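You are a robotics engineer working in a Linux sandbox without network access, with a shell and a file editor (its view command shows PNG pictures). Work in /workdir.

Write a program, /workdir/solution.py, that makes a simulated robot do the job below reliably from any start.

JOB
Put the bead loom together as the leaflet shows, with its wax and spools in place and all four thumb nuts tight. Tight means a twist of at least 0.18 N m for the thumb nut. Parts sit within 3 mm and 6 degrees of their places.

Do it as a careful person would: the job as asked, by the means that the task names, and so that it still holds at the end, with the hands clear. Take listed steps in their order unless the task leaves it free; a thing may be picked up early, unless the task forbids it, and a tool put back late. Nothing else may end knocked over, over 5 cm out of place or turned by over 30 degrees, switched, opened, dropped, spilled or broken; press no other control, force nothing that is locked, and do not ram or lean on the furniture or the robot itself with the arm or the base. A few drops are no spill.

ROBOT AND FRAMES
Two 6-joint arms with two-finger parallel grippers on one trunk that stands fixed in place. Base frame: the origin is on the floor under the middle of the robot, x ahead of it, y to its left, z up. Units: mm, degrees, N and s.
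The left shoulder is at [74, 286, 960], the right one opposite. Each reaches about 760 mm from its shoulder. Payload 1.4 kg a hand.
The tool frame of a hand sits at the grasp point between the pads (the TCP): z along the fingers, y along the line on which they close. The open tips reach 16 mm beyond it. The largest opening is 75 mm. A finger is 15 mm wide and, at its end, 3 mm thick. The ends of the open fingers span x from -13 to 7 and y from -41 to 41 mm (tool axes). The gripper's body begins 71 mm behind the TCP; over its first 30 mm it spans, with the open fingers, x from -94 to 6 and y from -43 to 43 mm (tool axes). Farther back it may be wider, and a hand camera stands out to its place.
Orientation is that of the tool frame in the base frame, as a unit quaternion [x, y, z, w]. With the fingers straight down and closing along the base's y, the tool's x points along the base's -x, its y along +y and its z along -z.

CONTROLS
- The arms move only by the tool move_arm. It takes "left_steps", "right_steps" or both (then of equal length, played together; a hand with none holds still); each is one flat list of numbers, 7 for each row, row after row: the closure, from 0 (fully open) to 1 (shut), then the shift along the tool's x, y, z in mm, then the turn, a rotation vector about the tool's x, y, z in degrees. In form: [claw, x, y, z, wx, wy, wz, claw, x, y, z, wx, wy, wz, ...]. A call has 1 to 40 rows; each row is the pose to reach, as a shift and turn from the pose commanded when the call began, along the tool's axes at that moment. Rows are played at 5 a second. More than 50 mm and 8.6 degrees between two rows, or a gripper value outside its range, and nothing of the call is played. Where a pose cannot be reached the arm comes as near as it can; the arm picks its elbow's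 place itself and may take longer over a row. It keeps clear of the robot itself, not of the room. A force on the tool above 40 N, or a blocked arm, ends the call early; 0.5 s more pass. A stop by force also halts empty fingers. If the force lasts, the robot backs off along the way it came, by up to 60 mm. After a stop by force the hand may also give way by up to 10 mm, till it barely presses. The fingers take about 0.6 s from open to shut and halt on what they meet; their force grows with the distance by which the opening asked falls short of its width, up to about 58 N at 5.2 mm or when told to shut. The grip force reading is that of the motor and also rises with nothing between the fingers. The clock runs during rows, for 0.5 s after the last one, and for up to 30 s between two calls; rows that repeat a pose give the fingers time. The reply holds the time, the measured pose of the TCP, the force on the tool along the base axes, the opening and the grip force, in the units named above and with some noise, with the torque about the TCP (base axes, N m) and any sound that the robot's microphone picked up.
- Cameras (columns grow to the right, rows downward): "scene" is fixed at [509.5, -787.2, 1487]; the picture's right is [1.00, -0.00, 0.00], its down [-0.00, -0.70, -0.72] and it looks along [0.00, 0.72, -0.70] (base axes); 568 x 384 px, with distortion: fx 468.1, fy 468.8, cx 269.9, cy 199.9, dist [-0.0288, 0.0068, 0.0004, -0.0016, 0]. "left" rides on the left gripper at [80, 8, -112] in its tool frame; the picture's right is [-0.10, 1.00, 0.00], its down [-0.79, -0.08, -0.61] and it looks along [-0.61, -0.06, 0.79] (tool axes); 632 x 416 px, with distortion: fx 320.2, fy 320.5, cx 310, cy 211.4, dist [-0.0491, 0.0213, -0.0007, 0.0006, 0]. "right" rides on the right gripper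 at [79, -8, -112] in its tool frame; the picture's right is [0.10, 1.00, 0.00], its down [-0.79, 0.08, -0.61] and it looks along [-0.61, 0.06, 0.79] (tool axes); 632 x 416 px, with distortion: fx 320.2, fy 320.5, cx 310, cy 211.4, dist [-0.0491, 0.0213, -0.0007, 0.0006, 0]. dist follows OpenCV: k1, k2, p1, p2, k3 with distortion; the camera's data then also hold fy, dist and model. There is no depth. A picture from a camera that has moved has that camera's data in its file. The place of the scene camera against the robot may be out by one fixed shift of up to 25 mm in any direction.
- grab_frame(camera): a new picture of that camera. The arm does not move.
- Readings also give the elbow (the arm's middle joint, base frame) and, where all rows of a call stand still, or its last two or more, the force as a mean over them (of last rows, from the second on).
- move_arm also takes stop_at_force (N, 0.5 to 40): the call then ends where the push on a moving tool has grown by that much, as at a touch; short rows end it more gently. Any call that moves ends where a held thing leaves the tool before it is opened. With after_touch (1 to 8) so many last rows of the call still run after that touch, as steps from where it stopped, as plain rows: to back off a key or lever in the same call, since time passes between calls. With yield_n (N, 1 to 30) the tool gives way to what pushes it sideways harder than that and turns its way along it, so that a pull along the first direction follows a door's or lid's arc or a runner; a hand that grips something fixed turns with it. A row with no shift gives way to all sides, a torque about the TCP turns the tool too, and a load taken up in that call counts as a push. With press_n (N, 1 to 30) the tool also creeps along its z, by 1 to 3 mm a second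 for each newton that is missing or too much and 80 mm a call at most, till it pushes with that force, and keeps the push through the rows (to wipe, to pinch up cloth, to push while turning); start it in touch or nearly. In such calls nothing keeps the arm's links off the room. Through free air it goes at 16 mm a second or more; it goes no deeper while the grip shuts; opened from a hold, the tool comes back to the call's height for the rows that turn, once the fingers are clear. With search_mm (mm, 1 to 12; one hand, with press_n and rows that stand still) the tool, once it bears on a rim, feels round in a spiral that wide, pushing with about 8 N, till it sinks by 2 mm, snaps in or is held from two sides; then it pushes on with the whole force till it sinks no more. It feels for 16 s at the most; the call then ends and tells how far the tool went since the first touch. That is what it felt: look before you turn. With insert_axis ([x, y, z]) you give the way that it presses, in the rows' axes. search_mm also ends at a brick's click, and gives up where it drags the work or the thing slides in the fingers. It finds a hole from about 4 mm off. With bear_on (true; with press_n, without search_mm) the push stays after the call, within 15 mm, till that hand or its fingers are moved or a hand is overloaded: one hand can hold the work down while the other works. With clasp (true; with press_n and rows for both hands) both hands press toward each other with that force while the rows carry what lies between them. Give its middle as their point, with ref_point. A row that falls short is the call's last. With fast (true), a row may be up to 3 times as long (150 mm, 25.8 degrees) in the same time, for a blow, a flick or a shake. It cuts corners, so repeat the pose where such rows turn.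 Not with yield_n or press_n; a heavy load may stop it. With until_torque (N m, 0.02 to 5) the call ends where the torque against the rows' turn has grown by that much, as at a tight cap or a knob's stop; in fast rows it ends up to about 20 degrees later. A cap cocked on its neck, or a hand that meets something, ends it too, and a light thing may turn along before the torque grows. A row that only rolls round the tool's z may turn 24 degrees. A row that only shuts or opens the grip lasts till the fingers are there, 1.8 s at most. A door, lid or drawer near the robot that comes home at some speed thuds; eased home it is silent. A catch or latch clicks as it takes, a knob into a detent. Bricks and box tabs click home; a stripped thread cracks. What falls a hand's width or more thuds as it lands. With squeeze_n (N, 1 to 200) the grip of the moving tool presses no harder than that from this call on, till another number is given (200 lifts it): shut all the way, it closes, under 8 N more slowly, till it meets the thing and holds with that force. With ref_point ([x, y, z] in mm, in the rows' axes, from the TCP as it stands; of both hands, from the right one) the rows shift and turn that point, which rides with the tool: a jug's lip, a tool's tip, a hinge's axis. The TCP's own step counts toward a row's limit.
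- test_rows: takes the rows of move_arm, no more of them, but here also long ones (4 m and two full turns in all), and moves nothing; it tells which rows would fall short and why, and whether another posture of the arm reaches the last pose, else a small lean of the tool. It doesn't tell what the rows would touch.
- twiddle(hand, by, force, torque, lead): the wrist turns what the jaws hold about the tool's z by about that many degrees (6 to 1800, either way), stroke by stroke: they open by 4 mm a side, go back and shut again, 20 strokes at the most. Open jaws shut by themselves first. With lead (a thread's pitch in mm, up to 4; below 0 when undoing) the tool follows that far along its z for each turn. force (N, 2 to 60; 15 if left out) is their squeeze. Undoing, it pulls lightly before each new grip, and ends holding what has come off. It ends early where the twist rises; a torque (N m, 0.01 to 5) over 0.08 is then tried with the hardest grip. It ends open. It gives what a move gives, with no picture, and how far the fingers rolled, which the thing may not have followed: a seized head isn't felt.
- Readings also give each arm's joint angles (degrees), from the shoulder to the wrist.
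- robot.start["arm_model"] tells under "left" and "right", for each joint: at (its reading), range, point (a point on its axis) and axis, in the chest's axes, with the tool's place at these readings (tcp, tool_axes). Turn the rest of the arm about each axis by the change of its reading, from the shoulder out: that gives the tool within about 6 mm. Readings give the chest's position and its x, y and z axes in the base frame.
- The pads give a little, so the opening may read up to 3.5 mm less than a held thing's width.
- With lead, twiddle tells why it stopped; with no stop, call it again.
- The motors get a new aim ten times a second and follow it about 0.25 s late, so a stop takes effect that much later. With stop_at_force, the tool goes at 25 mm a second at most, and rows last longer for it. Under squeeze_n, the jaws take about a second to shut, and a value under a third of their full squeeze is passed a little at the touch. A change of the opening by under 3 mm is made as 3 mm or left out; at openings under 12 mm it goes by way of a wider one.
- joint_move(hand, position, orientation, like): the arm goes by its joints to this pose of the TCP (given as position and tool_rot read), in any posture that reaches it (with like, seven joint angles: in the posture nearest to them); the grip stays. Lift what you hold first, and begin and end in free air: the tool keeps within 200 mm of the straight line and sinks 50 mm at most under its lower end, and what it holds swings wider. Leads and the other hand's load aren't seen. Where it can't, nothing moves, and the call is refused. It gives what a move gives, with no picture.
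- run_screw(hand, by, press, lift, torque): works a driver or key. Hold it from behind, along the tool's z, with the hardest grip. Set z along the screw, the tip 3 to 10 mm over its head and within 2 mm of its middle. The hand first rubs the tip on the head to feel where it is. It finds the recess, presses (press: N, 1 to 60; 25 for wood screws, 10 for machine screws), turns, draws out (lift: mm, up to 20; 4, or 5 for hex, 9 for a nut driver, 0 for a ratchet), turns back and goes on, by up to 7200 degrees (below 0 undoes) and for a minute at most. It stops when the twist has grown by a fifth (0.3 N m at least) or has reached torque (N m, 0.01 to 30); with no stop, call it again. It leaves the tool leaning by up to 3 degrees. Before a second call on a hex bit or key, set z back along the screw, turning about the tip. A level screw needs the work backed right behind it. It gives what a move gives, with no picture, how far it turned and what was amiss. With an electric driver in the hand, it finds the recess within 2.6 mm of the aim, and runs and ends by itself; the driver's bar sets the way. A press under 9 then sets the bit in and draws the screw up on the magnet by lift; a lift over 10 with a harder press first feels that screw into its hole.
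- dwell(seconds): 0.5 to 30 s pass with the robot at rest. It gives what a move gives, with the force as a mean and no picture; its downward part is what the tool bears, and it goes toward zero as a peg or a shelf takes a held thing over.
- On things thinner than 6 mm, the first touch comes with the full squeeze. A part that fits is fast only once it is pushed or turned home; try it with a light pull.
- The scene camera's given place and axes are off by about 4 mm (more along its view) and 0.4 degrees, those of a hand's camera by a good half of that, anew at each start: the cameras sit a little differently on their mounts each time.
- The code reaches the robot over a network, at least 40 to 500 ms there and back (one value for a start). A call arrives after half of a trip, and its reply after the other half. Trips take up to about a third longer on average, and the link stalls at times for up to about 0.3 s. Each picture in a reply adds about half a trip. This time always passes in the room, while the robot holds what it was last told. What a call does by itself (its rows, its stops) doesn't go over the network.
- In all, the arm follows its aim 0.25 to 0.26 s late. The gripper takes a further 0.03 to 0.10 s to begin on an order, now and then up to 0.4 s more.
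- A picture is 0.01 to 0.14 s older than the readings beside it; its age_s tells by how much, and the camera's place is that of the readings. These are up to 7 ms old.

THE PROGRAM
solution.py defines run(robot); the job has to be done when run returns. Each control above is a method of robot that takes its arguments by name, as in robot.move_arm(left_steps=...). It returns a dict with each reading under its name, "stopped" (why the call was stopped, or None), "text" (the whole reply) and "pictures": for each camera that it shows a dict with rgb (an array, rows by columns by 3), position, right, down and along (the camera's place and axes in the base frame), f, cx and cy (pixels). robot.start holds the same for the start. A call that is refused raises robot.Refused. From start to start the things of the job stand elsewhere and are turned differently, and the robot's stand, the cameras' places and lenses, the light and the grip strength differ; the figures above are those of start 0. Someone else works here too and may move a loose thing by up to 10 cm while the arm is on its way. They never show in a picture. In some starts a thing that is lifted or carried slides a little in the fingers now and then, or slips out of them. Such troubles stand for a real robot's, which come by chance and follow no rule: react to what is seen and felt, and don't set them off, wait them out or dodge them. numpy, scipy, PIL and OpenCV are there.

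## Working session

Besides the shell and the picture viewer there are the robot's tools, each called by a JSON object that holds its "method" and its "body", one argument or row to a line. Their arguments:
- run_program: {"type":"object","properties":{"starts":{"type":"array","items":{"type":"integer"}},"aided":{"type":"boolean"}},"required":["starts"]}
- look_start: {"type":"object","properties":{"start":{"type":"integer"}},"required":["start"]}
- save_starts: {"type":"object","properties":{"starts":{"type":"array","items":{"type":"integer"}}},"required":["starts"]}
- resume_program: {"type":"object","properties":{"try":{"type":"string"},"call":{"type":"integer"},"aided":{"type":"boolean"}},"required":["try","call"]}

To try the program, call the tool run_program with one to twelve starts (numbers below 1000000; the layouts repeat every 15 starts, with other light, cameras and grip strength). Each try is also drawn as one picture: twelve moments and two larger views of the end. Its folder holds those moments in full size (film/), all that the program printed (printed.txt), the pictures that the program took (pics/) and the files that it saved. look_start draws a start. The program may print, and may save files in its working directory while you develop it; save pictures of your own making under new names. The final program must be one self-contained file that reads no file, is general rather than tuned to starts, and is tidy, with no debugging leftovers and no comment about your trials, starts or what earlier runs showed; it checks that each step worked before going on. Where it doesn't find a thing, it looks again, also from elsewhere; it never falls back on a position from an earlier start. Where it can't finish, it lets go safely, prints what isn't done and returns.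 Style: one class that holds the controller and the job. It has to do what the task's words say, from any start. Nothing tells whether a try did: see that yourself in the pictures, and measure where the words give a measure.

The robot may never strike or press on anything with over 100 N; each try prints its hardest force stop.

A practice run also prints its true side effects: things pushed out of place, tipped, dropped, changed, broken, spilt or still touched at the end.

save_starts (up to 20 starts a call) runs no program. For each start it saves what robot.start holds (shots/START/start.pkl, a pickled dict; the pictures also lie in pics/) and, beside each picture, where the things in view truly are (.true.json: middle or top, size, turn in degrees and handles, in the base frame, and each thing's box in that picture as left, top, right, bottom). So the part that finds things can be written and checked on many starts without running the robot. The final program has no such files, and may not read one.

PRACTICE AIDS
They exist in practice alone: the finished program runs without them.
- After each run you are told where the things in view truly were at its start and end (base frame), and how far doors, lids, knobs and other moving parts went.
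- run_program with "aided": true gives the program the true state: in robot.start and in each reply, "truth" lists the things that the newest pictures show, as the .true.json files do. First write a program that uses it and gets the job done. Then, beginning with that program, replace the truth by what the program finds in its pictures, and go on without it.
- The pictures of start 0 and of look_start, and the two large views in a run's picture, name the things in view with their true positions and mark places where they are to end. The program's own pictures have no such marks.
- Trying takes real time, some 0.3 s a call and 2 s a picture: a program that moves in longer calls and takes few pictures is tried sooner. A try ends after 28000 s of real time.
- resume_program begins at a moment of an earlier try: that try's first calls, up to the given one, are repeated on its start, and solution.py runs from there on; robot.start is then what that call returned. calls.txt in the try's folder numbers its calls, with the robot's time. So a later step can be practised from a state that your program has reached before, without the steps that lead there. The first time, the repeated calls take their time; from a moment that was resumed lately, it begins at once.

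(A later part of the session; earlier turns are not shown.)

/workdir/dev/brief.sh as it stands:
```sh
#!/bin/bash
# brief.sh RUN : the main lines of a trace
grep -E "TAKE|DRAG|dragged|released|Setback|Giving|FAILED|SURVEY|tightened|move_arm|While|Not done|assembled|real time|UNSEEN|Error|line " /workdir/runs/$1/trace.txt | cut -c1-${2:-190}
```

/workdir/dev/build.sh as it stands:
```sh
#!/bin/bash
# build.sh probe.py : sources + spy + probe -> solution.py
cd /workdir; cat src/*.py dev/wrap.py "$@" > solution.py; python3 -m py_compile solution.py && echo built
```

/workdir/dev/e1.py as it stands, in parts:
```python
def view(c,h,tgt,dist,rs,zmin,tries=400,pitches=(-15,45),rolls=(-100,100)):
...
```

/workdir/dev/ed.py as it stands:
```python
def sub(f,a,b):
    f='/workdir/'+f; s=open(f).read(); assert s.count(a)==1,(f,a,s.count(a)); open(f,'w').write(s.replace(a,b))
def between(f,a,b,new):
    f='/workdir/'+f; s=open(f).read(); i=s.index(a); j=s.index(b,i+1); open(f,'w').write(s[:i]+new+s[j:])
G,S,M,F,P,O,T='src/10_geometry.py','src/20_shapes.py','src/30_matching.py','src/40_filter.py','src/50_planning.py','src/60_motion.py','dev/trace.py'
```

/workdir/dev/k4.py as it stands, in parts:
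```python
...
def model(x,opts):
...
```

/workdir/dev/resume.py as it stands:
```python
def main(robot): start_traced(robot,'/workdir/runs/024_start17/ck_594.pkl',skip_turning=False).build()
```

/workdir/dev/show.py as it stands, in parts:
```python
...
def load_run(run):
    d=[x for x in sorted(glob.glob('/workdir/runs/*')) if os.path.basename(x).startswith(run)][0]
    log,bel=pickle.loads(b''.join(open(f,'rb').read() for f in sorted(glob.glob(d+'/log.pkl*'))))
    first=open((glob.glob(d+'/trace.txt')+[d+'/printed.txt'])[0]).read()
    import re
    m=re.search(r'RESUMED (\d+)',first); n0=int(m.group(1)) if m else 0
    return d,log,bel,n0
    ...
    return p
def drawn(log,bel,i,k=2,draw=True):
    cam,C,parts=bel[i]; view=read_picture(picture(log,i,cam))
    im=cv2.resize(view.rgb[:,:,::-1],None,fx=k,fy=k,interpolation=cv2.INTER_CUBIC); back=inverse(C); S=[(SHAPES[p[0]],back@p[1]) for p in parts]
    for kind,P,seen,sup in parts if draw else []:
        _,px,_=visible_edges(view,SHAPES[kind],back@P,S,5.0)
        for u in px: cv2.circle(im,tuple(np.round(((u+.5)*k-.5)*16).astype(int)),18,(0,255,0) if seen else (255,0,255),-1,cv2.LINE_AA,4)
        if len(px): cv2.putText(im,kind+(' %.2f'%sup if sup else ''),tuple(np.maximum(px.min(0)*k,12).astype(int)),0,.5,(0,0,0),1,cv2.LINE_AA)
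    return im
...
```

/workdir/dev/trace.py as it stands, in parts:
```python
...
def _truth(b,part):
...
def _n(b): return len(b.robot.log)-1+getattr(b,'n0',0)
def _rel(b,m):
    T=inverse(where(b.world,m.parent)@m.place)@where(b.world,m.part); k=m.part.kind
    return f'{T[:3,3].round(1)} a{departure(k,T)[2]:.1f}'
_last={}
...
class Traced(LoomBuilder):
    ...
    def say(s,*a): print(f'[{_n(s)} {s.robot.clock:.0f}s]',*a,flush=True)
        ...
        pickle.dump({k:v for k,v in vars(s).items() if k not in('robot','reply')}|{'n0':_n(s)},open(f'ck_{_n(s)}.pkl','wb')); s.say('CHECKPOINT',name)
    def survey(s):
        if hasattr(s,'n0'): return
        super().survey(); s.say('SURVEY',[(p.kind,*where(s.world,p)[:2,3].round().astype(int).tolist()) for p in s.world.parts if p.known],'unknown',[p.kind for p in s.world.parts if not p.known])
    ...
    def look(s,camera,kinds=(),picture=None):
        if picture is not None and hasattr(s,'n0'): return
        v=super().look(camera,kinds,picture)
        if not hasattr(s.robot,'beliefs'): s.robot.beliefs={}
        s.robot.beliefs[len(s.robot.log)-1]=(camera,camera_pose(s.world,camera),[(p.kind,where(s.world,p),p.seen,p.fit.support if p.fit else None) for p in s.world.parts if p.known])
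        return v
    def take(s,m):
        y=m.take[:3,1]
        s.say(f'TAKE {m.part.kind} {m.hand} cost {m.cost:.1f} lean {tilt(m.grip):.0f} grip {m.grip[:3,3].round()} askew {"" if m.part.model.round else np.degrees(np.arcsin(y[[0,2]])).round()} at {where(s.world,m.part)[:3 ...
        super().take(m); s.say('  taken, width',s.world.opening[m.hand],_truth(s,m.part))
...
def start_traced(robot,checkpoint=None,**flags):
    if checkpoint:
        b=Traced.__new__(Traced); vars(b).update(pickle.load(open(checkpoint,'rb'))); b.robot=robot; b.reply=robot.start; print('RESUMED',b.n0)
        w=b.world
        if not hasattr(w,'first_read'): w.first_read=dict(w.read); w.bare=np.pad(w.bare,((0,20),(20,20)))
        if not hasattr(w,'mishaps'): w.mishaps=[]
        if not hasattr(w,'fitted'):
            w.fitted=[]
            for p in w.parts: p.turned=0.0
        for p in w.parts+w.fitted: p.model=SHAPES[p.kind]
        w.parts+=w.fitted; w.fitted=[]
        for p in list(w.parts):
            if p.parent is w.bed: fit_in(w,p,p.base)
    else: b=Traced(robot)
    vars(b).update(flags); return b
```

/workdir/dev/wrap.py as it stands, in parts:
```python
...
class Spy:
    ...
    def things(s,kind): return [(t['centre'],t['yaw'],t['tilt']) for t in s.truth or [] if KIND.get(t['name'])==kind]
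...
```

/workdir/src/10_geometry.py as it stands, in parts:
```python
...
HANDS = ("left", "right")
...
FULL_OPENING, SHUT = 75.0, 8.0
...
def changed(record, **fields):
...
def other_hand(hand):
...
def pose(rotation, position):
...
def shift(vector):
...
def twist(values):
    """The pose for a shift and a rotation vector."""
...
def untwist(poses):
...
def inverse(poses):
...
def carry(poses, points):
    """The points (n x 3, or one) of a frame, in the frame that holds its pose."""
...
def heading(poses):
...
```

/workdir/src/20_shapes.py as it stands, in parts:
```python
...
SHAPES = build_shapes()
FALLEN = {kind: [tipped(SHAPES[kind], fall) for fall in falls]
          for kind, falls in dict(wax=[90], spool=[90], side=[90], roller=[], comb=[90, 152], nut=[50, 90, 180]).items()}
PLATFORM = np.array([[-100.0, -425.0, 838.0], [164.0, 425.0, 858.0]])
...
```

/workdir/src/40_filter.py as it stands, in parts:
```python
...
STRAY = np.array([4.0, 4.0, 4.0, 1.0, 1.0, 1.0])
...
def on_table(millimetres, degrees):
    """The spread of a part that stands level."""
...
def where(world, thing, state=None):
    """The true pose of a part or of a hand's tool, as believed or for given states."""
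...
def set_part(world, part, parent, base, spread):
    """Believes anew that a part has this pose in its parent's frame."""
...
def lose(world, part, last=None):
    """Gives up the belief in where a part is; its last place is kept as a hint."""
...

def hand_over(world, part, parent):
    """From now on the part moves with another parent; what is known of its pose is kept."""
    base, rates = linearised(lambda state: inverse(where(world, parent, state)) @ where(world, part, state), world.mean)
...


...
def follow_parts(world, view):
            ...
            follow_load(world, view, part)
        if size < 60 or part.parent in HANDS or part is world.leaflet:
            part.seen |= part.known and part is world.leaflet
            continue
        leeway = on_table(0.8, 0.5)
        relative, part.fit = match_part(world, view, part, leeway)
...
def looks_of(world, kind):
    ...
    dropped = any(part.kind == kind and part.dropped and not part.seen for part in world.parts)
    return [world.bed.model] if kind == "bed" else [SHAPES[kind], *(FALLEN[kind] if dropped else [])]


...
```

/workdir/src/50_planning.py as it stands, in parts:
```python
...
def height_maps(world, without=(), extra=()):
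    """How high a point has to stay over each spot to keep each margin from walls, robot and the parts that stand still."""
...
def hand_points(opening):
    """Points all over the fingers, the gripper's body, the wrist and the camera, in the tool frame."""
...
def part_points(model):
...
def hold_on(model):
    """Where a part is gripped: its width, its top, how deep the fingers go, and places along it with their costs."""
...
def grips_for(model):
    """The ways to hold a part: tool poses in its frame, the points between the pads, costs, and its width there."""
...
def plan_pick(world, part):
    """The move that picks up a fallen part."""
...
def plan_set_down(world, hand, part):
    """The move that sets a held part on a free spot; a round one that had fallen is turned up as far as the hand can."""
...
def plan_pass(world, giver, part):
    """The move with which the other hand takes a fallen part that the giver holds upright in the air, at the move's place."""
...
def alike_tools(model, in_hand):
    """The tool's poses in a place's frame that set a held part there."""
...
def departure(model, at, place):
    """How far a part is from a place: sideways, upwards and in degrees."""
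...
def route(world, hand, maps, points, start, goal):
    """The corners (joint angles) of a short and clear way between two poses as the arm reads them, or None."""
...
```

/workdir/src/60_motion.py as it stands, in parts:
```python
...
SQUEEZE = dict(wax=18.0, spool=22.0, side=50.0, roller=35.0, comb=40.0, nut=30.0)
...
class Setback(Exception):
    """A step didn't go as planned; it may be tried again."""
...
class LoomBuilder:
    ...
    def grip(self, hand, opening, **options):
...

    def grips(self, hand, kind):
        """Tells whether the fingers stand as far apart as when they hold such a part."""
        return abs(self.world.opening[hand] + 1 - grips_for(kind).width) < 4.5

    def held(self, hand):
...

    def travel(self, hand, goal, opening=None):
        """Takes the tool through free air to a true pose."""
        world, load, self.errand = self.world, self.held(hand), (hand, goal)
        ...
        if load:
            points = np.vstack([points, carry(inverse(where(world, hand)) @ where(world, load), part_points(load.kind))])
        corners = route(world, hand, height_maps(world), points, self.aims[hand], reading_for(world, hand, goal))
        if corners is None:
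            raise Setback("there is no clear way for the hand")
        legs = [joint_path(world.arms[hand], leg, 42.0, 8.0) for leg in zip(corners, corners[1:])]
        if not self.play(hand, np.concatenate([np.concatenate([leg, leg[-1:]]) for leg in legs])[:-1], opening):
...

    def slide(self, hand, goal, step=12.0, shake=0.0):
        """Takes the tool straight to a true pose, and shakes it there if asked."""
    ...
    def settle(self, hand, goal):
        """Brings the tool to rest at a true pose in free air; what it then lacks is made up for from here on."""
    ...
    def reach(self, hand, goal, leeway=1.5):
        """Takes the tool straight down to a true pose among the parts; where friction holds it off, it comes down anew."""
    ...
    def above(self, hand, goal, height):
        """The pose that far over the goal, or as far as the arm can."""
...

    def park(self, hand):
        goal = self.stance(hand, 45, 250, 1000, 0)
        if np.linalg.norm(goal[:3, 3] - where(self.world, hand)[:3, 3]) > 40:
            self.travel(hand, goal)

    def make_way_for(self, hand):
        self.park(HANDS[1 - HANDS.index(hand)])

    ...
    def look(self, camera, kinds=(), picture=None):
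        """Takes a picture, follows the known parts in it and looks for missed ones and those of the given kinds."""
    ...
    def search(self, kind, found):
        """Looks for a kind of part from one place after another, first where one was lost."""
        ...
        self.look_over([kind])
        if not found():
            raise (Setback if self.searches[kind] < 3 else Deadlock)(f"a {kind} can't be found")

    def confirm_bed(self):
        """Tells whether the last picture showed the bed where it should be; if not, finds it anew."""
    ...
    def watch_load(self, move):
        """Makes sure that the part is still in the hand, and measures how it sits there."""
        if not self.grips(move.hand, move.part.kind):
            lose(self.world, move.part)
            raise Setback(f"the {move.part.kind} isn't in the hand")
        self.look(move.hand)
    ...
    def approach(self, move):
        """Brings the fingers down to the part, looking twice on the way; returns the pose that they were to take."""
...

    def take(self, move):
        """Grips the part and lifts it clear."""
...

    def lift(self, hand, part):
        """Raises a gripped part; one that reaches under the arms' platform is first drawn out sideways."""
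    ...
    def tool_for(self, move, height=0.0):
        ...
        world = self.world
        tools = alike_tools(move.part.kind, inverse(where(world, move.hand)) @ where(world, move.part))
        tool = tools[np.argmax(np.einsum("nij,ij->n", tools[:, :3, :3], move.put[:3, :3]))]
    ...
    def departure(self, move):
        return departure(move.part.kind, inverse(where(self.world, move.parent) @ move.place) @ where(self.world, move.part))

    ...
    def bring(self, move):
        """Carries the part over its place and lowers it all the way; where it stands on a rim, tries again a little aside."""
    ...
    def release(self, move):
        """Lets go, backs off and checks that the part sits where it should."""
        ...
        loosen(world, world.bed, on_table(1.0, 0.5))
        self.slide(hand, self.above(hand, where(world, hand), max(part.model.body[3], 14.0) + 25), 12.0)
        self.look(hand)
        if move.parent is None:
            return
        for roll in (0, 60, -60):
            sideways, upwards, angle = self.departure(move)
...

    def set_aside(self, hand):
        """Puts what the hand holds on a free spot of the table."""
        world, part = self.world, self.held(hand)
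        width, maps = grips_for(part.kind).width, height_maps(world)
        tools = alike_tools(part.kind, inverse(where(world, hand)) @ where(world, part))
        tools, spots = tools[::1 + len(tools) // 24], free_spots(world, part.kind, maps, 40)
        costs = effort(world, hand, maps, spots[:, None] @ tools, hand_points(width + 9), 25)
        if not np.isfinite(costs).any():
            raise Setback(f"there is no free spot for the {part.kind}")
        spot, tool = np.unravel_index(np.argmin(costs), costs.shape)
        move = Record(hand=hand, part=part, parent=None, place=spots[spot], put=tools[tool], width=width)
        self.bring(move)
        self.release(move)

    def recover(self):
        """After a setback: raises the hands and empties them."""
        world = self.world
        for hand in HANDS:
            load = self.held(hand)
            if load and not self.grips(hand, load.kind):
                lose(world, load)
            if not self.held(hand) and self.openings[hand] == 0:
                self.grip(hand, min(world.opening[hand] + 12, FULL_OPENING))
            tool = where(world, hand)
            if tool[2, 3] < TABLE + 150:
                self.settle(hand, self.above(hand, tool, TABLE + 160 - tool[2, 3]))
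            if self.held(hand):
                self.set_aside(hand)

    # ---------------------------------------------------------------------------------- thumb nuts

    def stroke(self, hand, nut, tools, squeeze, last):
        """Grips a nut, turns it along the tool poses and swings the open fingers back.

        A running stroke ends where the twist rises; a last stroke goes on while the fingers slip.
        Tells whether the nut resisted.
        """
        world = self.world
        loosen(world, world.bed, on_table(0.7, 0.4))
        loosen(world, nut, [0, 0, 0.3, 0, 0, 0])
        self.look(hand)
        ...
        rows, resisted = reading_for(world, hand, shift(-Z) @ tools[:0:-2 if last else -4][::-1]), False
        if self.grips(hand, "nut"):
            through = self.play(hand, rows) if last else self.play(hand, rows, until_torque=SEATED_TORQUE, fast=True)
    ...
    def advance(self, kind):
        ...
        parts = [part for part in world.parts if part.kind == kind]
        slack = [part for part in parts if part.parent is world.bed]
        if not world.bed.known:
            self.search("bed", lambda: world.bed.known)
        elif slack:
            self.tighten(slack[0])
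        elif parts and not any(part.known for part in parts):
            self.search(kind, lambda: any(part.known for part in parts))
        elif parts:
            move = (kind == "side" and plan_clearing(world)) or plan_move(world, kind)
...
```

```bash
cd /workdir/dev && cat > /tmp/e.py <<'EOF'
from ed import *
sub(O,'''    def grips(self, hand, kind):
        """Tells whether the fingers stand as far apart as when they hold such a part."""
        return abs(self.world.opening[hand] + 1 - grips_for(kind).width) < 4.5''','''    def grips(self, hand, part):
        """Tells whether the fingers stand as far apart as when they hold the part."""
        return abs(self.world.opening[hand] + 1 - hold_on(part.model)[0]) < 4.5''')
sub(O,'''    def travel(self, hand, goal, opening=None):
        """Takes the tool through free air to a true pose."""''','''    def travel(self, hand, goal, opening=None, past=()):
        """Takes the tool through free air to a true pose, past what stands about and any further solids."""''')
sub(O,"part_points(load.kind))])\n        corners = route(world, hand, height_maps(world), points","part_points(load.model))])\n        corners = route(world, hand, height_maps(world, extra=past), points")
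sub(O,"leg, 42.0, 8.0)","leg, 26.0 if load else 42.0, 8.0)")
sub(O,'''    def park(self, hand):''','''    def park(self, hand, past=()):''')
sub(O,'''            self.travel(hand, goal)

    def make_way_for(self, hand):
        self.park(HANDS[1 - HANDS.index(hand)])''','''            self.travel(hand, goal, past=past)

    def make_way_for(self, hand):
        self.park(other_hand(hand))''')
sub(O,'''        if not self.grips(move.hand, move.part.kind):
            lose(self.world, move.part)
            raise''','''        if not self.grips(move.hand, move.part):
            let_fall(self.world, move.part)
            raise''')
between(O,'    def take(self, move):','    def lift(self','''    def seize(self, move, goal):
        """Shuts the fingers, which were to be at the goal, on the part."""
        world, hand, part = self.world, move.hand, move.part
        miss = untwist(inverse(where(world, hand)) @ goal) * [1, 0, 1, 0, 1, 0]
        self.grip(hand, 0.0, squeeze_n=SQUEEZE[part.kind])
        askew = abs(move.take[0, 1]) if part.kind == "comb" else 0.0
        set_part(world, part, hand, twist(miss) @ inverse(move.grip), [1.0 + 10 * askew, 0.5, 1.0, 1.5, 1.0, 1.0])
        part.dropped = False

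    def take(self, move):
        """Grips the part and lifts it clear."""
        self.seize(move, self.approach(move))
        self.lift(move.hand, move.part)
        self.watch_load(move)

''')
sub(O,"alike_tools(move.part.kind, inverse","alike_tools(move.part.model, inverse")
sub(O,"return departure(move.part.kind, inverse(where(self.world, move.parent) @ move.place) @ where(self.world, move.part))","return departure(move.part.model, where(self.world, move.part), where(self.world, move.parent) @ move.place)")
sub(O,'''14.0) + 25), 12.0)
        self.look(hand)
        if move.parent is None:''','''14.0) + 25), 12.0)
        if part.model.fall:
            let_fall(world, part)
        self.look(hand)
        if move.parent is None:''')
between(O,'    def set_aside(self, hand):','    def recover(self','''    def set_aside(self, hand):
        """Puts what the hand holds on a free spot of the table."""
        move = plan_set_down(self.world, hand, self.held(hand))
        if not np.isfinite(move.cost):
            raise Setback(f"there is no free spot for the {self.held(hand).kind}")
        self.bring(move)
        self.release(move)

    def pass_on(self, giver):
        """Holds a fallen part upright in the air, and takes it from above with the other hand."""
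        world, part, taker = self.world, self.held(giver), other_hand(giver)
        move = plan_pass(world, giver, part)
        if not np.isfinite(move.cost):
            raise Setback(f"the {part.kind} can't be passed on")
        self.travel(giver, move.place @ inverse(where(world, part)) @ where(world, giver))
        self.watch_load(changed(move, hand=giver))
        offered = [carry(where(world, giver), hand_points(FULL_OPENING)), carry(where(world, part), part.model.corners)]
        self.travel(taker, self.above(taker, where(world, part) @ move.take, 110), move.opening, offered)
        for height in (70, 35, None):
            self.look(taker)
            if not part.seen:
                raise Setback(f"the {part.kind} can't be seen in the other hand")
            if height:
                self.settle(taker, self.above(taker, where(world, part) @ move.take, height))
        goal = where(world, part) @ move.take
        self.reach(taker, goal)
        part.model = SHAPES[part.kind]
        self.seize(move, goal)
        self.grip(giver, min(world.opening[giver] + 24, FULL_OPENING))
        self.slide(giver, where(world, giver) @ shift(-45 * Z))
        self.slide(taker, self.above(taker, goal, 110))
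        self.park(taker, [carry(where(world, giver), hand_points(FULL_OPENING))])
        self.park(giver)

    def stand_up(self, part):
        """Sets a fallen part down again the right way up, or nearer to that."""
        move = plan_pick(self.world, part)
        if not np.isfinite(move.cost):
            lose(self.world, part)
            raise Setback(f"a fallen {part.kind} can't be reached")
        self.take(move)
        if not SHAPES[part.kind].round:
            self.pass_on(move.hand)
        self.set_aside(part.parent)

''')
sub(O,'''            if load and not self.grips(hand, load.kind):
                lose(world, load)''','''            if load and not self.grips(hand, load):
                let_fall(world, load)''')
s=open('/workdir/'+O).read().replace('self.grips(hand, "nut")','self.grips(hand, nut)'); open('/workdir/'+O,'w').write(s)
sub(O,'''        slack = [part for part in parts if part.parent is world.bed]
''','''        slack = [part for part in parts if part.parent is world.bed]
        sought = [part for part in parts if part.dropped and not part.known] or parts
        fallen = [part for part in parts if part.known and part.model.fall]
''')
sub(O,'''        elif parts and not any(part.known for part in parts):
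            self.search(kind, lambda: any(part.known for part in parts))
''','''        elif sought and not any(part.known for part in sought):
            self.search(kind, lambda: any(part.known for part in sought))
        elif fallen:
            self.stand_up(fallen[0])
''')
sub(O,'''        if not found():
            raise (Setback''','''        if not found():
            for part in world.parts:
                part.dropped |= part.kind == kind and not part.known
            raise (Setback''')
sub(F,'''def hand_over(world, part, parent):''','''def let_fall(world, part):
    """Believes that a part lies somewhere below, any way up."""
    lose(world, part)
    part.dropped = True


def hand_over(world, part, parent):''')
sub(F,"(FALLEN[kind] if dropped else [])","(FALLEN.get(kind, []) if dropped else [])")
sub(S,"side=[90], roller=[], comb","side=[90], comb")
sub(F,'''        if size < 60 or part.parent in HANDS or part is world.leaflet:
            part.seen |= part.known and part is world.leaflet
            continue
        leeway = on_table(0.8, 0.5)''','''        if size < 60 or part.parent == view.camera or part is world.leaflet:
            part.seen |= part.known and part is world.leaflet
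            continue
        leeway = STRAY if part.parent in HANDS else on_table(0.8, 0.5)''')
sub(T,"a{departure(k,T)[2]:.1f}","a{b.departure(m)[2]:.1f}")
sub(T,"        for p in w.parts+w.fitted: p.model=SHAPES[p.kind]\n","""        if not hasattr(b,'errand'): b.errand=(None,None)
        for p in w.parts+w.fitted:
            f=getattr(p.model,'fall',0); p.model=[m for m in FALLEN[p.kind] if m.fall==f][0] if f else SHAPES[p.kind]
            if not hasattr(p,'dropped'): p.dropped=bool(p.misses and not p.known)
""")
sub(T,"[(p.kind,where(s.world,p),p.seen,","[((p.kind,p.model.fall) if p.model.fall else p.kind,where(s.world,p),p.seen,")
sub(T,"TAKE {m.part.kind} ","TAKE {m.part.kind}{m.part.model.fall or \"\"} ")
sub('dev/show.py',"def drawn(","def mod(k): return SHAPES[k] if isinstance(k,str) else [m for m in FALLEN[k[0]] if m.fall==k[1]][0]\ndef drawn(")
sub('dev/show.py',"(SHAPES[p[0]],back","(mod(p[0]),back")
sub('dev/show.py',"view,SHAPES[kind],back","view,mod(kind),back")
sub('dev/show.py',"im,kind+(","im,str(kind)+(")
EOF
PYTHONPATH=. python3 /tmp/e.py; cat lib.py | head -30; grep -n "Setback\|move_arm\|TAKE\|CHECK" ../runs/028_start30/trace.txt | sed -n '14,40p' | cut -c1-200; grep -n "Setback\|move_arm\|TAKE\|CHECK" ../runs/024_start17/trace.txt | sed -n '14,26p' | cut -c1-200
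```

```text
import glob,pickle,json,sys,time
exec(compile(''.join(open(f).read() for f in sorted(glob.glob('/workdir/src/*.py'))),'/workdir/solution.py','exec'))
np.set_printoptions(linewidth=200,suppress=True,precision=2)
KIND={'loom bed':'bed','thread wax':'wax','warp spool':'spool','loom side':'side','warp roller':'roller','comb bar':'comb','thumb nut':'nut','roller rest':'rest','leaflet':'leaflet'}
def true_pose(t):
    k=KIND[t['name']]; x,y,z=t['centre']
    return standing(x,y,t['yaw']+(90 if k in('comb','roller','rest') else 0), z-0.4 if k=='roller' else TABLE)
def layout(s):
    T={}
    for c in ['scene','left','right']:
        for t in json.load(open(f'/workdir/shots/{s}/pics/000_{c}.true.json'))['things']:
            T[(t['name'],tuple(t['centre']))]=t
    return [t for k,t in sorted(T.items())]
def start_of(s): return pickle.load(open(f'/workdir/shots/{s}/start.pkl','rb'))
def overlay(world,view,k=2):
    im=cv2.resize(view.rgb[:,:,::-1],None,fx=k,fy=k,interpolation=cv2.INTER_CUBIC)
    back=inverse(camera_pose(world,view.camera)); S=[(p.model,back@where(world,p)) for p in world.parts if p.known]
    for p in world.parts:
        if not p.known: continue
        _,px,_=visible_edges(view,p.model,back@where(world,p),S)
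        for u in px: cv2.circle(im,tuple(np.round(((u+.5)*k-.5)*16).astype(int)),14,(0,255,0) if p.seen else (255,0,255),-1,cv2.LINE_AA,4)
        if len(px): cv2.putText(im,p.kind+(' %.2f'%p.fit.support if p.fit else ''),tuple((px.min(0)*k).astype(int)),0,.45,(0,0,0),1,cv2.LINE_AA)
    return im
def sheet(ims,cols,sc=1,name='/workdir/v/a.png'):
    ims=[cv2.resize(i,None,fx=sc,fy=sc,interpolation=cv2.INTER_AREA) for i in ims]
    H=max(i.shape[0] for i in ims);W=max(i.shape[1] for i in ims)
    ims=[cv2.copyMakeBorder(i,0,H-i.shape[0],0,W-i.shape[1],0) for i in ims]
    while len(ims)%cols: ims.append(ims[0]*0)
    cv2.imwrite(name,np.vstack([np.hstack(ims[i:i+cols]) for i in range(0,len(ims),cols)]))
def compare(world,truth):
109:[170 297s] TAKE roller right cost 2.4 lean 0 grip [-23.   0.   7.] askew [0. 0.] at [243. 138. 762.] -> seat [118.   0.] true ([243.0, 136.0, 763.0], -70.0, 8)
121:[194 342s] CHECKPOINT comb
125:[203 365s] CHECKPOINT comb
126:[203 365s] TAKE comb left cost 4.0 lean 50 grip [-25.   0.  18.] askew [0. 0.] at [645. -51. 740.] -> seat [-80.   0.] true ([644.0, -52.0, 749.0], -130.0, 0)
142:[229 417s] CHECKPOINT comb
147:[239 451s] CHECKPOINT comb
148:[239 451s] TAKE comb right cost 6.3 lean 38 grip [-9.  0. 19.] askew [-30.   0.] at [ 631. -366.  740.] -> seat [80.  0.] true ([630.0, -365.0, 749.0], -178.0, 0)
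161:[260 486s] CHECKPOINT nut
162:[260 486s] TAKE nut right cost 1.0 lean 0 grip [-3.  0. 22.] askew  at [ 311. -119.  740.] -> seat [-80. -50.] true ([310.0, -118.0, 748.0], 111.0, 0)
173:[279 521s] CHECKPOINT nut
178:[292 546s] CHECKPOINT nut
179:[292 546s] TAKE nut right cost 1.1 lean 0 grip [-3.  0. 22.] askew  at [ 450. -236.  740.] -> seat [ 80. -50.] true ([448.0, -235.0, 748.0], 70.0, 0)
193:[316 592s] CHECKPOINT nut
198:[329 613s] CHECKPOINT nut
199:[329 613s] TAKE nut left cost 1.2 lean 0 grip [-3.  0. 22.] askew  at [301. -42. 740.] -> seat [-80.  50.] true ([299.0, -42.0, 748.0], -47.0, 0)
203:      [342] move_arm stopped in row 6 (left hand): the held thing left the tool; the commanded pose is now the measured one ['heard: thud', 'stopped in row 6 (left hand): the held thing left the t
204:Setback: the arm was stopped on its way.
205:[343 643s] CHECKPOINT nut
206:[343 643s] TAKE nut right cost 8.5 lean 55 grip [-10.   0.  20.] askew  at [ 764. -184.  740.] -> seat [-80.  50.] true ([760.0, -183.0, 748.0], -40.0, 0)
238:[383 713s] CHECKPOINT nut
243:[397 740s] CHECKPOINT nut
245:Setback: a nut can't be found.
246:[463 886s] CHECKPOINT nut
247:Setback: a nut can't be found.
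248:[528 1037s] CHECKPOINT nut
126:[189 288s] CHECKPOINT roller
127:[189 288s] TAKE roller right cost 1.4 lean 20 grip [-6.  0.  8.] askew [0. 0.] at [313. 170. 762.] -> seat [118.   0.] true ([313.0, 170.0, 763.0], -39.0, 8)
142:[213 330s] CHECKPOINT comb
143:[213 330s] TAKE comb right cost 2.9 lean 38 grip [-23.   0.  19.] askew [-0.  0.] at [ 676. -225.  740.] -> seat [-80.   0.] true ([675.0, -223.0, 749.0], -45.0, 0)
148:      [225] move_arm stopped in row 5 (right hand): the held thing left the tool; the commanded pose is now the measured one ['stopped in row 5 (right hand): the held thing left the tool; the comm
149:Setback: the arm was stopped on its way.
150:[227 352s] CHECKPOINT comb
151:[227 352s] TAKE comb right cost 7.2 lean 50 grip [-11.   0.  18.] askew [-30.   0.] at [ 707. -285.  740.] -> seat [-80.   0.] true ([706.0, -283.0, 749.0], -24.0, 0)
173:[255 395s] CHECKPOINT comb
174:Setback: a comb can't be reached.
175:[256 401s] CHECKPOINT comb
178:[307 503s] CHECKPOINT comb
182:[372 648s] CHECKPOINT comb
```

```bash
cd /workdir/dev && cat > /tmp/e.py <<'EOF'
from ed import *
sub(T,"    def survey(s):\n","""    patience=None
    def persist(s,action,patience): return super().persist(action,patience if s.patience is None else s.patience)
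    def search(s,kind,found):
        if found(): return
        s.say('SEARCH',kind,s.robot.things(kind))
        try: super().search(kind,found)
        finally: s.say('  searched',[(p.model.fall,where(s.world,p)[:3,3].round().tolist(),round(float(heading(where(s.world,p)))),p.fit and round(p.fit.support,2)) for p in s.world.parts if p.kind==kind and p.known],s.robot.things(kind))
    def set_aside(s,hand):
        s.say('SET ASIDE',hand); super().set_aside(hand)
    def pass_on(s,giver):
        s.say('PASS ON'); s.passing=s.held(giver)
        try: super().pass_on(giver)
        finally: s.say('  passed',_truth(s,s.passing)); s.passing=None
    def survey(s):
""")
sub(T,"        return v\n","""        p=getattr(s,'passing',None)
        if p: s.say('    pass look',camera,p.seen,p.fit and (round(p.fit.support,2),p.fit.count),untwist(where(s.world,p)@getattr(p.model,'lie',np.eye(4))).round(1),_truth(s,p))
        return v
""")
EOF
PYTHONPATH=. python3 /tmp/e.py; cd ..; sed -i 's/"TAKE|/"SEARCH|searched|PASS|passed|SET AS|DROP|TAKE|/' dev/brief.sh
echo "def main(robot): start_traced(robot,'/workdir/runs/028_start30/ck_343.pkl',skip_turning=True,patience=2).build()" > dev/resume.py; dev/build.sh dev/trace.py dev/resume.py
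```

```text
built
```

{"method": "resume_program", "body": {
  "try": "028_start30",
  "call": 343,
  "aided": true
}}

```text
start 30: the program ran to its end; ended at 644 s after 0 calls; force stops 0; side effects: none; picture: runs/032_start30/film.png
truly, at the start (base frame, mm): loom bed middle [443.0, -31.0, 784.0], turned -47.0 degrees; thread wax middle [547.0, -338.0, 750.0], turned -149.0 degrees; warp spool middle [621.0, -196.0, 760.0], turned -11.0 degrees; loom side middle [507.0, 104.0, 763.0], turned 126.0 degrees; warp roller middle [222.0, 193.0, 763.0], turned -70.0 degrees; comb bar middle [729.0, -364.0, 749.0], turned -179.0 degrees; warp spool middle [603.0, -286.0, 760.0], turned -105.0 degrees; loom side middle [540.0, 189.0, 763.0], turned -46.0 degrees; warp roller middle [243.0, 136.0, 763.0], turned -70.0 degrees; comb bar middle [671.0, -89.0, 749.0], turned -132.0 degrees; thumb nut middle [299.0, -42.0, 748.0], turned -47.0 degrees; thumb nut middle [310.0, -118.0, 748.0], turned 111.0 degrees; thumb nut middle [448.0, -235.0, 748.0], turned 70.0 degrees; thumb nut middle [760.0, -183.0, 748.0], turned -40.0 degrees; roller rest middle [232.0, 165.0, 753.0], turned -70.0 degrees
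truly, at the end (base frame, mm): loom bed middle [443.0, -31.0, 784.0], turned -47.0 degrees; thread wax middle [442.0, -31.0, 768.0], turned -115.0 degrees; warp spool middle [476.0, -67.0, 778.0], turned 15.0 degrees; loom side middle [406.0, -65.0, 781.0], turned 133.0 degrees; warp roller middle [364.0, 55.0, 789.0], turned -47.0 degrees; comb bar middle [498.0, -89.0, 813.0], turned -47.0 degrees; warp spool middle [409.0, 5.0, 778.0], turned -68.0 degrees; loom side middle [480.0, 3.0, 781.0], turned -47.0 degrees; warp roller middle [523.0, -117.0, 789.0], turned -47.0 degrees; comb bar middle [389.0, 28.0, 813.0], turned -48.0 degrees; thumb nut middle [324.0, -88.0, 754.0], turned 45.0 degrees; thumb nut middle [352.0, -6.0, 830.0], turned 84.0 degrees; thumb nut middle [461.0, -123.0, 830.0], turned 27.0 degrees; thumb nut middle [760.0, -183.0, 748.0], turned -40.0 degrees; roller rest middle [233.0, 164.0, 753.0], turned -70.0 degrees
File "solution.py", line 2084, in run
File "solution.py", line 2210, in main
File "solution.py", line 2045, in build
KeyError: 'scene'
real time 0 cpu 1
```

```bash
cd /workdir/dev && cat > /tmp/e.py <<'EOF'
from ed import *
sub(T,"        w=b.world\n","        w=b.world; robot.start=dict(robot.start,pictures=dict.fromkeys(['scene',*HANDS],1))\n")
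EOF
PYTHONPATH=. python3 /tmp/e.py; cd ..; dev/build.sh dev/trace.py dev/resume.py
```

```text
built
```

{"method": "resume_program", "body": {
  "try": "028_start30",
  "call": 343,
  "aided": true
}}

```text
start 30: the program ran to its end; ended at 654 s after 4 calls; force stops 0; side effects: none; picture: runs/033_start30/film.png
truly, at the start (base frame, mm): loom bed middle [443.0, -31.0, 784.0], turned -47.0 degrees; thread wax middle [547.0, -338.0, 750.0], turned -149.0 degrees; warp spool middle [621.0, -196.0, 760.0], turned -11.0 degrees; loom side middle [507.0, 104.0, 763.0], turned 126.0 degrees; warp roller middle [222.0, 193.0, 763.0], turned -70.0 degrees; comb bar middle [729.0, -364.0, 749.0], turned -179.0 degrees; warp spool middle [603.0, -286.0, 760.0], turned -105.0 degrees; loom side middle [540.0, 189.0, 763.0], turned -46.0 degrees; warp roller middle [243.0, 136.0, 763.0], turned -70.0 degrees; comb bar middle [671.0, -89.0, 749.0], turned -132.0 degrees; thumb nut middle [299.0, -42.0, 748.0], turned -47.0 degrees; thumb nut middle [310.0, -118.0, 748.0], turned 111.0 degrees; thumb nut middle [448.0, -235.0, 748.0], turned 70.0 degrees; thumb nut middle [760.0, -183.0, 748.0], turned -40.0 degrees; roller rest middle [232.0, 165.0, 753.0], turned -70.0 degrees
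truly, at the end (base frame, mm): loom bed middle [443.0, -31.0, 784.0], turned -47.0 degrees; thread wax middle [442.0, -31.0, 768.0], turned -115.0 degrees; warp spool middle [476.0, -67.0, 778.0], turned 15.0 degrees; loom side middle [406.0, -65.0, 781.0], turned 133.0 degrees; warp roller middle [364.0, 55.0, 789.0], turned -47.0 degrees; comb bar middle [498.0, -89.0, 813.0], turned -47.0 degrees; warp spool middle [409.0, 5.0, 778.0], turned -68.0 degrees; loom side middle [480.0, 3.0, 781.0], turned -47.0 degrees; warp roller middle [523.0, -117.0, 789.0], turned -47.0 degrees; comb bar middle [389.0, 28.0, 813.0], turned -48.0 degrees; thumb nut middle [324.0, -88.0, 754.0], turned 45.0 degrees; thumb nut middle [352.0, -6.0, 830.0], turned 84.0 degrees; thumb nut middle [461.0, -123.0, 830.0], turned 27.0 degrees; thumb nut middle [760.0, -183.0, 748.0], turned -40.0 degrees; sealed bead pot middle [389.0, 615.0, 779.0], turned -45.0 degrees; roller rest middle [233.0, 164.0, 753.0], turned -70.0 degrees
File "solution.py", line 2084, in run
File "solution.py", line 2210, in main
File "solution.py", line 2049, in build
File "solution.py", line 2117, in persist
File "solution.py", line 2027, in persist
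File "solution.py", line 2049, in <lambda>
File "solution.py", line 2135, in advance
File "solution.py", line 2003, in advance
File "solution.py", line 1916, in stand_up
File "solution.py", line 2146, in take
TypeError: 'NoneType' object is not subscriptable
real time 9 cpu 3
```

```bash
cd /workdir; sed -i 's/{m.place\[:2,3\].round()} true/{"" if m.place is None else m.place[:2,3].round()} true/' dev/trace.py; cat runs/033_start30/trace.txt | head -5 | cut -c1-300; dev/build.sh dev/trace.py dev/resume.py
```

```text
RESUMED 343
[343 0s] CHECKPOINT nut
[343 0s] SEARCH nut [([324.0, -88.0, 754.0], 45.0, 90), ([352.0, -6.0, 830.0], 84.0, 0), ([461.0, -123.0, 830.0], 27.0, 0), ([760.0, -183.0, 748.0], -40.0, 0)]
[347 653s]   searched [(90, [328.0, -91.0, 740.0], -43, np.float64(0.62)), (0, [764.0, -184.0, 740.0], 0, None)] [([324.0, -88.0, 754.0], 45.0, 90), ([352.0, -6.0, 830.0], 84.0, 0), ([461.0, -123.0, 830.0], 27.0, 0), ([760.0, -183.0, 748.0], -40.0, 0)]
[347 653s] CHECKPOINT nut
built
```

{"method": "resume_program", "body": {
  "try": "028_start30",
  "call": 343,
  "aided": true
}}

```text
start 30: the program ran to its end; ended at 671 s after 12 calls; force stops 0; side effects: wj loom nut0 is still touched; picture: runs/034_start30/film.png
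truly, at the start (base frame, mm): loom bed middle [443.0, -31.0, 784.0], turned -47.0 degrees; thread wax middle [547.0, -338.0, 750.0], turned -149.0 degrees; warp spool middle [621.0, -196.0, 760.0], turned -11.0 degrees; loom side middle [507.0, 104.0, 763.0], turned 126.0 degrees; warp roller middle [222.0, 193.0, 763.0], turned -70.0 degrees; comb bar middle [729.0, -364.0, 749.0], turned -179.0 degrees; warp spool middle [603.0, -286.0, 760.0], turned -105.0 degrees; loom side middle [540.0, 189.0, 763.0], turned -46.0 degrees; warp roller middle [243.0, 136.0, 763.0], turned -70.0 degrees; comb bar middle [671.0, -89.0, 749.0], turned -132.0 degrees; thumb nut middle [299.0, -42.0, 748.0], turned -47.0 degrees; thumb nut middle [310.0, -118.0, 748.0], turned 111.0 degrees; thumb nut middle [448.0, -235.0, 748.0], turned 70.0 degrees; thumb nut middle [760.0, -183.0, 748.0], turned -40.0 degrees; roller rest middle [232.0, 165.0, 753.0], turned -70.0 degrees
truly, at the end (base frame, mm): loom bed middle [443.0, -31.0, 784.0], turned -47.0 degrees; thread wax middle [442.0, -31.0, 768.0], turned -115.0 degrees; warp spool middle [476.0, -67.0, 778.0], turned 15.0 degrees; loom side middle [406.0, -65.0, 781.0], turned 133.0 degrees; warp roller middle [364.0, 55.0, 789.0], turned -47.0 degrees; comb bar middle [498.0, -89.0, 813.0], turned -47.0 degrees; warp spool middle [409.0, 5.0, 778.0], turned -68.0 degrees; loom side middle [480.0, 3.0, 781.0], turned -47.0 degrees; warp roller middle [523.0, -117.0, 789.0], turned -47.0 degrees; comb bar middle [389.0, 28.0, 813.0], turned -48.0 degrees; thumb nut middle [324.0, -89.0, 805.0], turned 46.0 degrees; thumb nut middle [352.0, -6.0, 830.0], turned 84.0 degrees; thumb nut middle [760.0, -183.0, 748.0], turned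 -40.0 degrees; roller rest middle [233.0, 164.0, 753.0], turned -70.0 degrees; sealed bead pot middle [389.0, 615.0, 779.0], turned -45.0 degrees; sealed bead pot middle [459.0, 559.0, 779.0], turned -45.0 degrees
File "solution.py", line 2084, in run
File "solution.py", line 2210, in main
File "solution.py", line 2049, in build
File "solution.py", line 2117, in persist
File "solution.py", line 2027, in persist
File "solution.py", line 2049, in <lambda>
File "solution.py", line 2135, in advance
File "solution.py", line 2003, in advance
File "solution.py", line 1916, in stand_up
File "solution.py", line 2147, in take
File "solution.py", line 1773, in take
File "solution.py", line 2156, in watch_load
File "solution.py", line 2105, in _rel
ValueError: matmul: Input operand 1 does not have enough dimensions (has 0, gufunc core with signature (n?,k),(k,m?)->(n?,m?) requires 1)
real time 21 cpu 5
```

```bash
cd /workdir; cut -c1-260 runs/034_start30/trace.txt | head -60
```

```text
RESUMED 343
[343 0s] CHECKPOINT nut
[343 0s] SEARCH nut [([324.0, -88.0, 754.0], 45.0, 90), ([352.0, -6.0, 830.0], 84.0, 0), ([461.0, -123.0, 830.0], 27.0, 0), ([760.0, -183.0, 748.0], -40.0, 0)]
[347 653s]   searched [(90, [328.0, -91.0, 740.0], -43, np.float64(0.62)), (0, [764.0, -184.0, 740.0], 0, None)] [([324.0, -88.0, 754.0], 45.0, 90), ([352.0, -6.0, 830.0], 84.0, 0), ([461.0, -123.0, 830.0], 27.0, 0), ([760.0, -183.0, 748.0], -40.0, 0)]
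[347 653s] CHECKPOINT nut
[347 653s] TAKE nut90 right cost 11.1 lean 34 grip [ 2.  0. 25.] askew [0. 0.] at [328. -91. 740.] -> SPOT  true ([324.0, -88.0, 754.0], 45.0, 90)
[352 666s]   reached in 1 bed52 nut55 err [ 0.3 -0.   1.1] elbow 99
Traceback (most recent call last):
  File "solution.py", line 2084, in run
    try: main(spy)
         ~~~~^^^^^
  File "solution.py", line 2210, in main
    def main(robot): start_traced(robot,'/workdir/runs/028_start30/ck_343.pkl',skip_turning=True,patience=2).build()
                     ~~~~~~~~~~~~~~~~~~~~~~~~~~~~~~~~~~~~~~~~~~~~~~~~~~~~~~~~~~~~~~~~~~~~~~~~~~~~~~~~~~~~~~~~~~~~~^^
  File "solution.py", line 2049, in build
    self.persist(lambda: self.advance(kind), 4 + 2 * COUNTS[kind])
    ~~~~~~~~~~~~^^^^^^^^^^^^^^^^^^^^^^^^^^^^^^^^^^^^^^^^^^^^^^^^^^
  File "solution.py", line 2117, in persist
    def persist(s,action,patience): return super().persist(action,patience if s.patience is None else s.patience)
                                           ~~~~~~~~~~~~~~~^^^^^^^^^^^^^^^^^^^^^^^^^^^^^^^^^^^^^^^^^^^^^^^^^^^^^^^
  File "solution.py", line 2027, in persist
    if not action():
           ~~~~~~^^
  File "solution.py", line 2049, in <lambda>
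    self.persist(lambda: self.advance(kind), 4 + 2 * COUNTS[kind])
                         ~~~~~~~~~~~~^^^^^^
  File "solution.py", line 2135, in advance
    return super().advance(kind)
           ~~~~~~~~~~~~~~~^^^^^^
  File "solution.py", line 2003, in advance
    self.stand_up(fallen[0])
    ~~~~~~~~~~~~~^^^^^^^^^^^
  File "solution.py", line 1916, in stand_up
    self.take(move)
    ~~~~~~~~~^^^^^^
  File "solution.py", line 2147, in take
    super().take(m); s.say('  taken, width',s.world.opening[m.hand],_truth(s,m.part))
    ~~~~~~~~~~~~^^^
  File "solution.py", line 1773, in take
    self.watch_load(move)
    ~~~~~~~~~~~~~~~^^^^^^
  File "solution.py", line 2156, in watch_load
    s.say('    load',' '.join(f'{b:.2f}/{c}'+'*'*(a==_last['load'][1]) for a,b,c in _last['load'][0]) if p.fit else None,'' if p.seen else 'UNSEEN','in hand',untwist(m.grip@p.base@twist(s.world.mean[p.slot])).round(1) if hasattr(m,'grip') else '','rel',_rel(s,
                                                                                                                                                                                                                                                             ~~~~^^^
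  File "solution.py", line 2105, in _rel
    T=inverse(where(b.world,m.parent)@m.place)@where(b.world,m.part); k=m.part.kind
              ~~~~~~~~~~~~~~~~~~~~~~~^~~~~~~~
ValueError: matmul: Input operand 1 does not have enough dimensions (has 0, gufunc core with signature (n?,k),(k,m?)->(n?,m?) requires 1)
```

```bash
cd /workdir; sed -i 's/^def _rel(b,m):/def _rel(b,m):\n    if m.place is None or not hasattr(m,"parent"): return ""/' dev/trace.py; dev/build.sh dev/trace.py dev/resume.py
```

```text
built
```

{"method": "resume_program", "body": {
  "try": "028_start30",
  "call": 343,
  "aided": true
}}

```text
start 30: the program ran to its end; ended at 1325 s after 343 calls; force stops 0; side effects: none; picture: runs/035_start30/film.png
truly, at the start (base frame, mm): loom bed middle [443.0, -31.0, 784.0], turned -47.0 degrees; thread wax middle [547.0, -338.0, 750.0], turned -149.0 degrees; warp spool middle [621.0, -196.0, 760.0], turned -11.0 degrees; loom side middle [507.0, 104.0, 763.0], turned 126.0 degrees; warp roller middle [222.0, 193.0, 763.0], turned -70.0 degrees; comb bar middle [729.0, -364.0, 749.0], turned -179.0 degrees; warp spool middle [603.0, -286.0, 760.0], turned -105.0 degrees; loom side middle [540.0, 189.0, 763.0], turned -46.0 degrees; warp roller middle [243.0, 136.0, 763.0], turned -70.0 degrees; comb bar middle [671.0, -89.0, 749.0], turned -132.0 degrees; thumb nut middle [299.0, -42.0, 748.0], turned -47.0 degrees; thumb nut middle [310.0, -118.0, 748.0], turned 111.0 degrees; thumb nut middle [448.0, -235.0, 748.0], turned 70.0 degrees; thumb nut middle [760.0, -183.0, 748.0], turned -40.0 degrees; roller rest middle [232.0, 165.0, 753.0], turned -70.0 degrees
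truly, at the end (base frame, mm): loom bed middle [442.0, -31.0, 784.0], turned -47.0 degrees; thread wax middle [442.0, -32.0, 768.0], turned -115.0 degrees; warp spool middle [475.0, -67.0, 778.0], turned 15.0 degrees; loom side middle [406.0, -66.0, 781.0], turned 133.0 degrees; warp roller middle [364.0, 55.0, 789.0], turned -47.0 degrees; comb bar middle [497.0, -89.0, 813.0], turned -47.0 degrees; warp spool middle [409.0, 5.0, 778.0], turned -68.0 degrees; loom side middle [480.0, 2.0, 781.0], turned -47.0 degrees; warp roller middle [523.0, -118.0, 789.0], turned -47.0 degrees; comb bar middle [389.0, 28.0, 813.0], turned -48.0 degrees; thumb nut middle [425.0, 61.0, 830.0], turned 78.0 degrees; thumb nut middle [351.0, -6.0, 830.0], turned 84.0 degrees; thumb nut middle [460.0, -124.0, 830.0], turned 27.0 degrees; thumb nut middle [533.0, -56.0, 824.0], turned -54.0 degrees; sealed bead pot middle [389.0, 615.0, 779.0], turned -45.0 degrees; sealed bead pot middle [459.0, 559.0, 779.0], turned -45.0 degrees
Setback: a fallen nut can't be reached.
The loom is assembled.
real time 844 cpu 111
```

```bash
cd /workdir; cut -c1-240 runs/035_start30/trace.txt | sed -n 6,40p
```

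```text
[347 653s] TAKE nut90 right cost 11.1 lean 34 grip [ 2.  0. 25.] askew [0. 0.] at [328. -91. 740.] -> SPOT  true ([324.0, -88.0, 754.0], 45.0, 90)
        align 0.45 -> 0.63 [ 1.8  0.4 -0.   0.2 -0.   0. ] 660
[353 668s]   reached in 2 bed52 nut53 err [ 1.3  0.4 -0. ] elbow 98
[356 672s]     load 0.56/77* 0.61/66 0.63/66  in hand [-1.4 -0.   0.5  0.1  1.7 -0.2] rel  bed 0.55 ([324.0, -88.0, 805.0], 46.0, 90)
[356 672s]   taken, width 26.1 ([324.0, -88.0, 805.0], 46.0, 90)
[356 672s] SET ASIDE right
[357 672s]     load 0.60/77* 0.61/66 0.63/66  in hand  rel [37.2  4.9 21.4] a81.6 bed 0.55 ([324.0, -88.0, 805.0], 46.0, 90)
[359 682s]     load 0.52/75* 0.55/66 0.33/69  in hand  rel [7.9 0.8 3.1] a0.4 bed 0.76 ([331.0, -90.0, 758.0], 145.0, 6)
[360 684s]       down shake 0.0 [0.4 1.1 0.8] a0.4 F [-1.6, -1.1, 0.9] ([331.0, -89.0, 750.0], 145.0, 6)
[363 688s]   released bed65 res80 ([332.0, -89.0, 748.0], 145.0, 0) bed [([443.0, -31.0, 784.0], -47.0, 0)]
[363 688s] CHECKPOINT nut
[363 688s] SEARCH nut [([332.0, -89.0, 748.0], 145.0, 0), ([352.0, -6.0, 830.0], 84.0, 0), ([461.0, -123.0, 830.0], 27.0, 0), ([760.0, -183.0, 748.0], -40.0, 0)]
[365 692s]   searched [(180, [334.0, -89.0, 740.0], 0, np.float64(0.72)), (0, [764.0, -183.0, 740.0], 0, None)] [([332.0, -89.0, 748.0], 145.0, 0), ([352.0, -6.0, 830.0], 84.0, 0), ([461.0, -123.0, 830.0], 27.0, 0), ([760.0, -183.0, 748.0],
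[365 692s] CHECKPOINT nut
[365 692s] TAKE nut180 right cost 5.1 lean 28 grip [ 2.  0. 20.] askew  at [334. -89. 740.] -> SPOT  true ([332.0, -89.0, 748.0], 145.0, 0)
[371 708s]   reached in 2 bed59 nut79 err [-0.2 -0.3  0. ] elbow 113
[374 712s]     load 0.83/57* 0.83/58 0.83/56  in hand [ 0.4  0.5  0.1  0.  -0.5  0. ] rel  bed 0.55 ([331.0, -89.0, 790.0], 145.0, 0)
[374 712s]   taken, width 25.9 ([331.0, -89.0, 790.0], 145.0, 0)
[374 712s] SET ASIDE right
[377 721s]     load 0.60/56 0.64/56* 0.64/57  in hand  rel [23.6 -0.6  8.1] a0.4 bed 0.54 ([260.0, -35.0, 779.0], -6.0, 77)
[379 724s]     load 0.74/57* 0.75/57 0.77/56  in hand  rel [10.2  1.3  2.5] a0.5 bed 0.58 ([257.0, -32.0, 765.0], -6.0, 77)
[380 727s]       down shake 0.0 [ 4.4 -1.8  0.8] a0.1 F [-0.8, -0.3, 0.8] ([259.0, -30.0, 759.0], -5.0, 77)
[381 728s]       down shake 0.0 [-1.  -0.9 -0.4] a0.2 F [-0.1, -0.1, 1.7] ([258.0, -31.0, 753.0], -5.0, 77)
[384 731s]   released bed55 res81 ([252.0, -17.0, 748.0], -41.0, 0) bed [([443.0, -31.0, 784.0], -47.0, 0)]
[384 731s] CHECKPOINT nut
[384 731s] SEARCH nut [([252.0, -17.0, 748.0], -41.0, 0), ([352.0, -6.0, 830.0], 84.0, 0), ([461.0, -123.0, 830.0], 27.0, 0), ([760.0, -183.0, 748.0], -40.0, 0)]
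[386 737s]   searched [(180, [254.0, -16.0, 740.0], 0, np.float64(0.71)), (0, [764.0, -183.0, 740.0], 0, None)] [([252.0, -17.0, 748.0], -41.0, 0), ([352.0, -6.0, 830.0], 84.0, 0), ([461.0, -123.0, 830.0], 27.0, 0), ([760.0, -183.0, 748.0],
[386 737s] CHECKPOINT nut
[386 737s] TAKE nut180 right cost 5.2 lean 28 grip [ 2.  0. 20.] askew  at [254. -16. 740.] -> SPOT  true ([252.0, -17.0, 748.0], -41.0, 0)
[392 751s]   reached in 2 bed45 res68 nut78 err [ 0.9 -0.1  0.5] elbow 118
[395 755s]     load 0.83/56* 0.83/55 0.83/54  in hand [-0.5  0.4 -0.4  0.1 -0.7  0. ] rel  bed 0.49 ([253.0, -16.0, 791.0], -40.0, 0)
[395 755s]   taken, width 25.7 ([253.0, -16.0, 791.0], -40.0, 0)
[395 755s] SET ASIDE right
[398 763s]     load 0.54/57* 0.56/56 0.58/58  in hand  rel [27.7  0.4  6.4] a0.6 bed 0.54 ([258.0, -32.0, 782.0], 151.0, 78)
[400 767s]     load 0.75/57* 0.75/56 0.76/57  in hand  rel [10.2  1.7  3.3] a0.2 bed 0.60 ([257.0, -33.0, 765.0], 150.0, 78)
```

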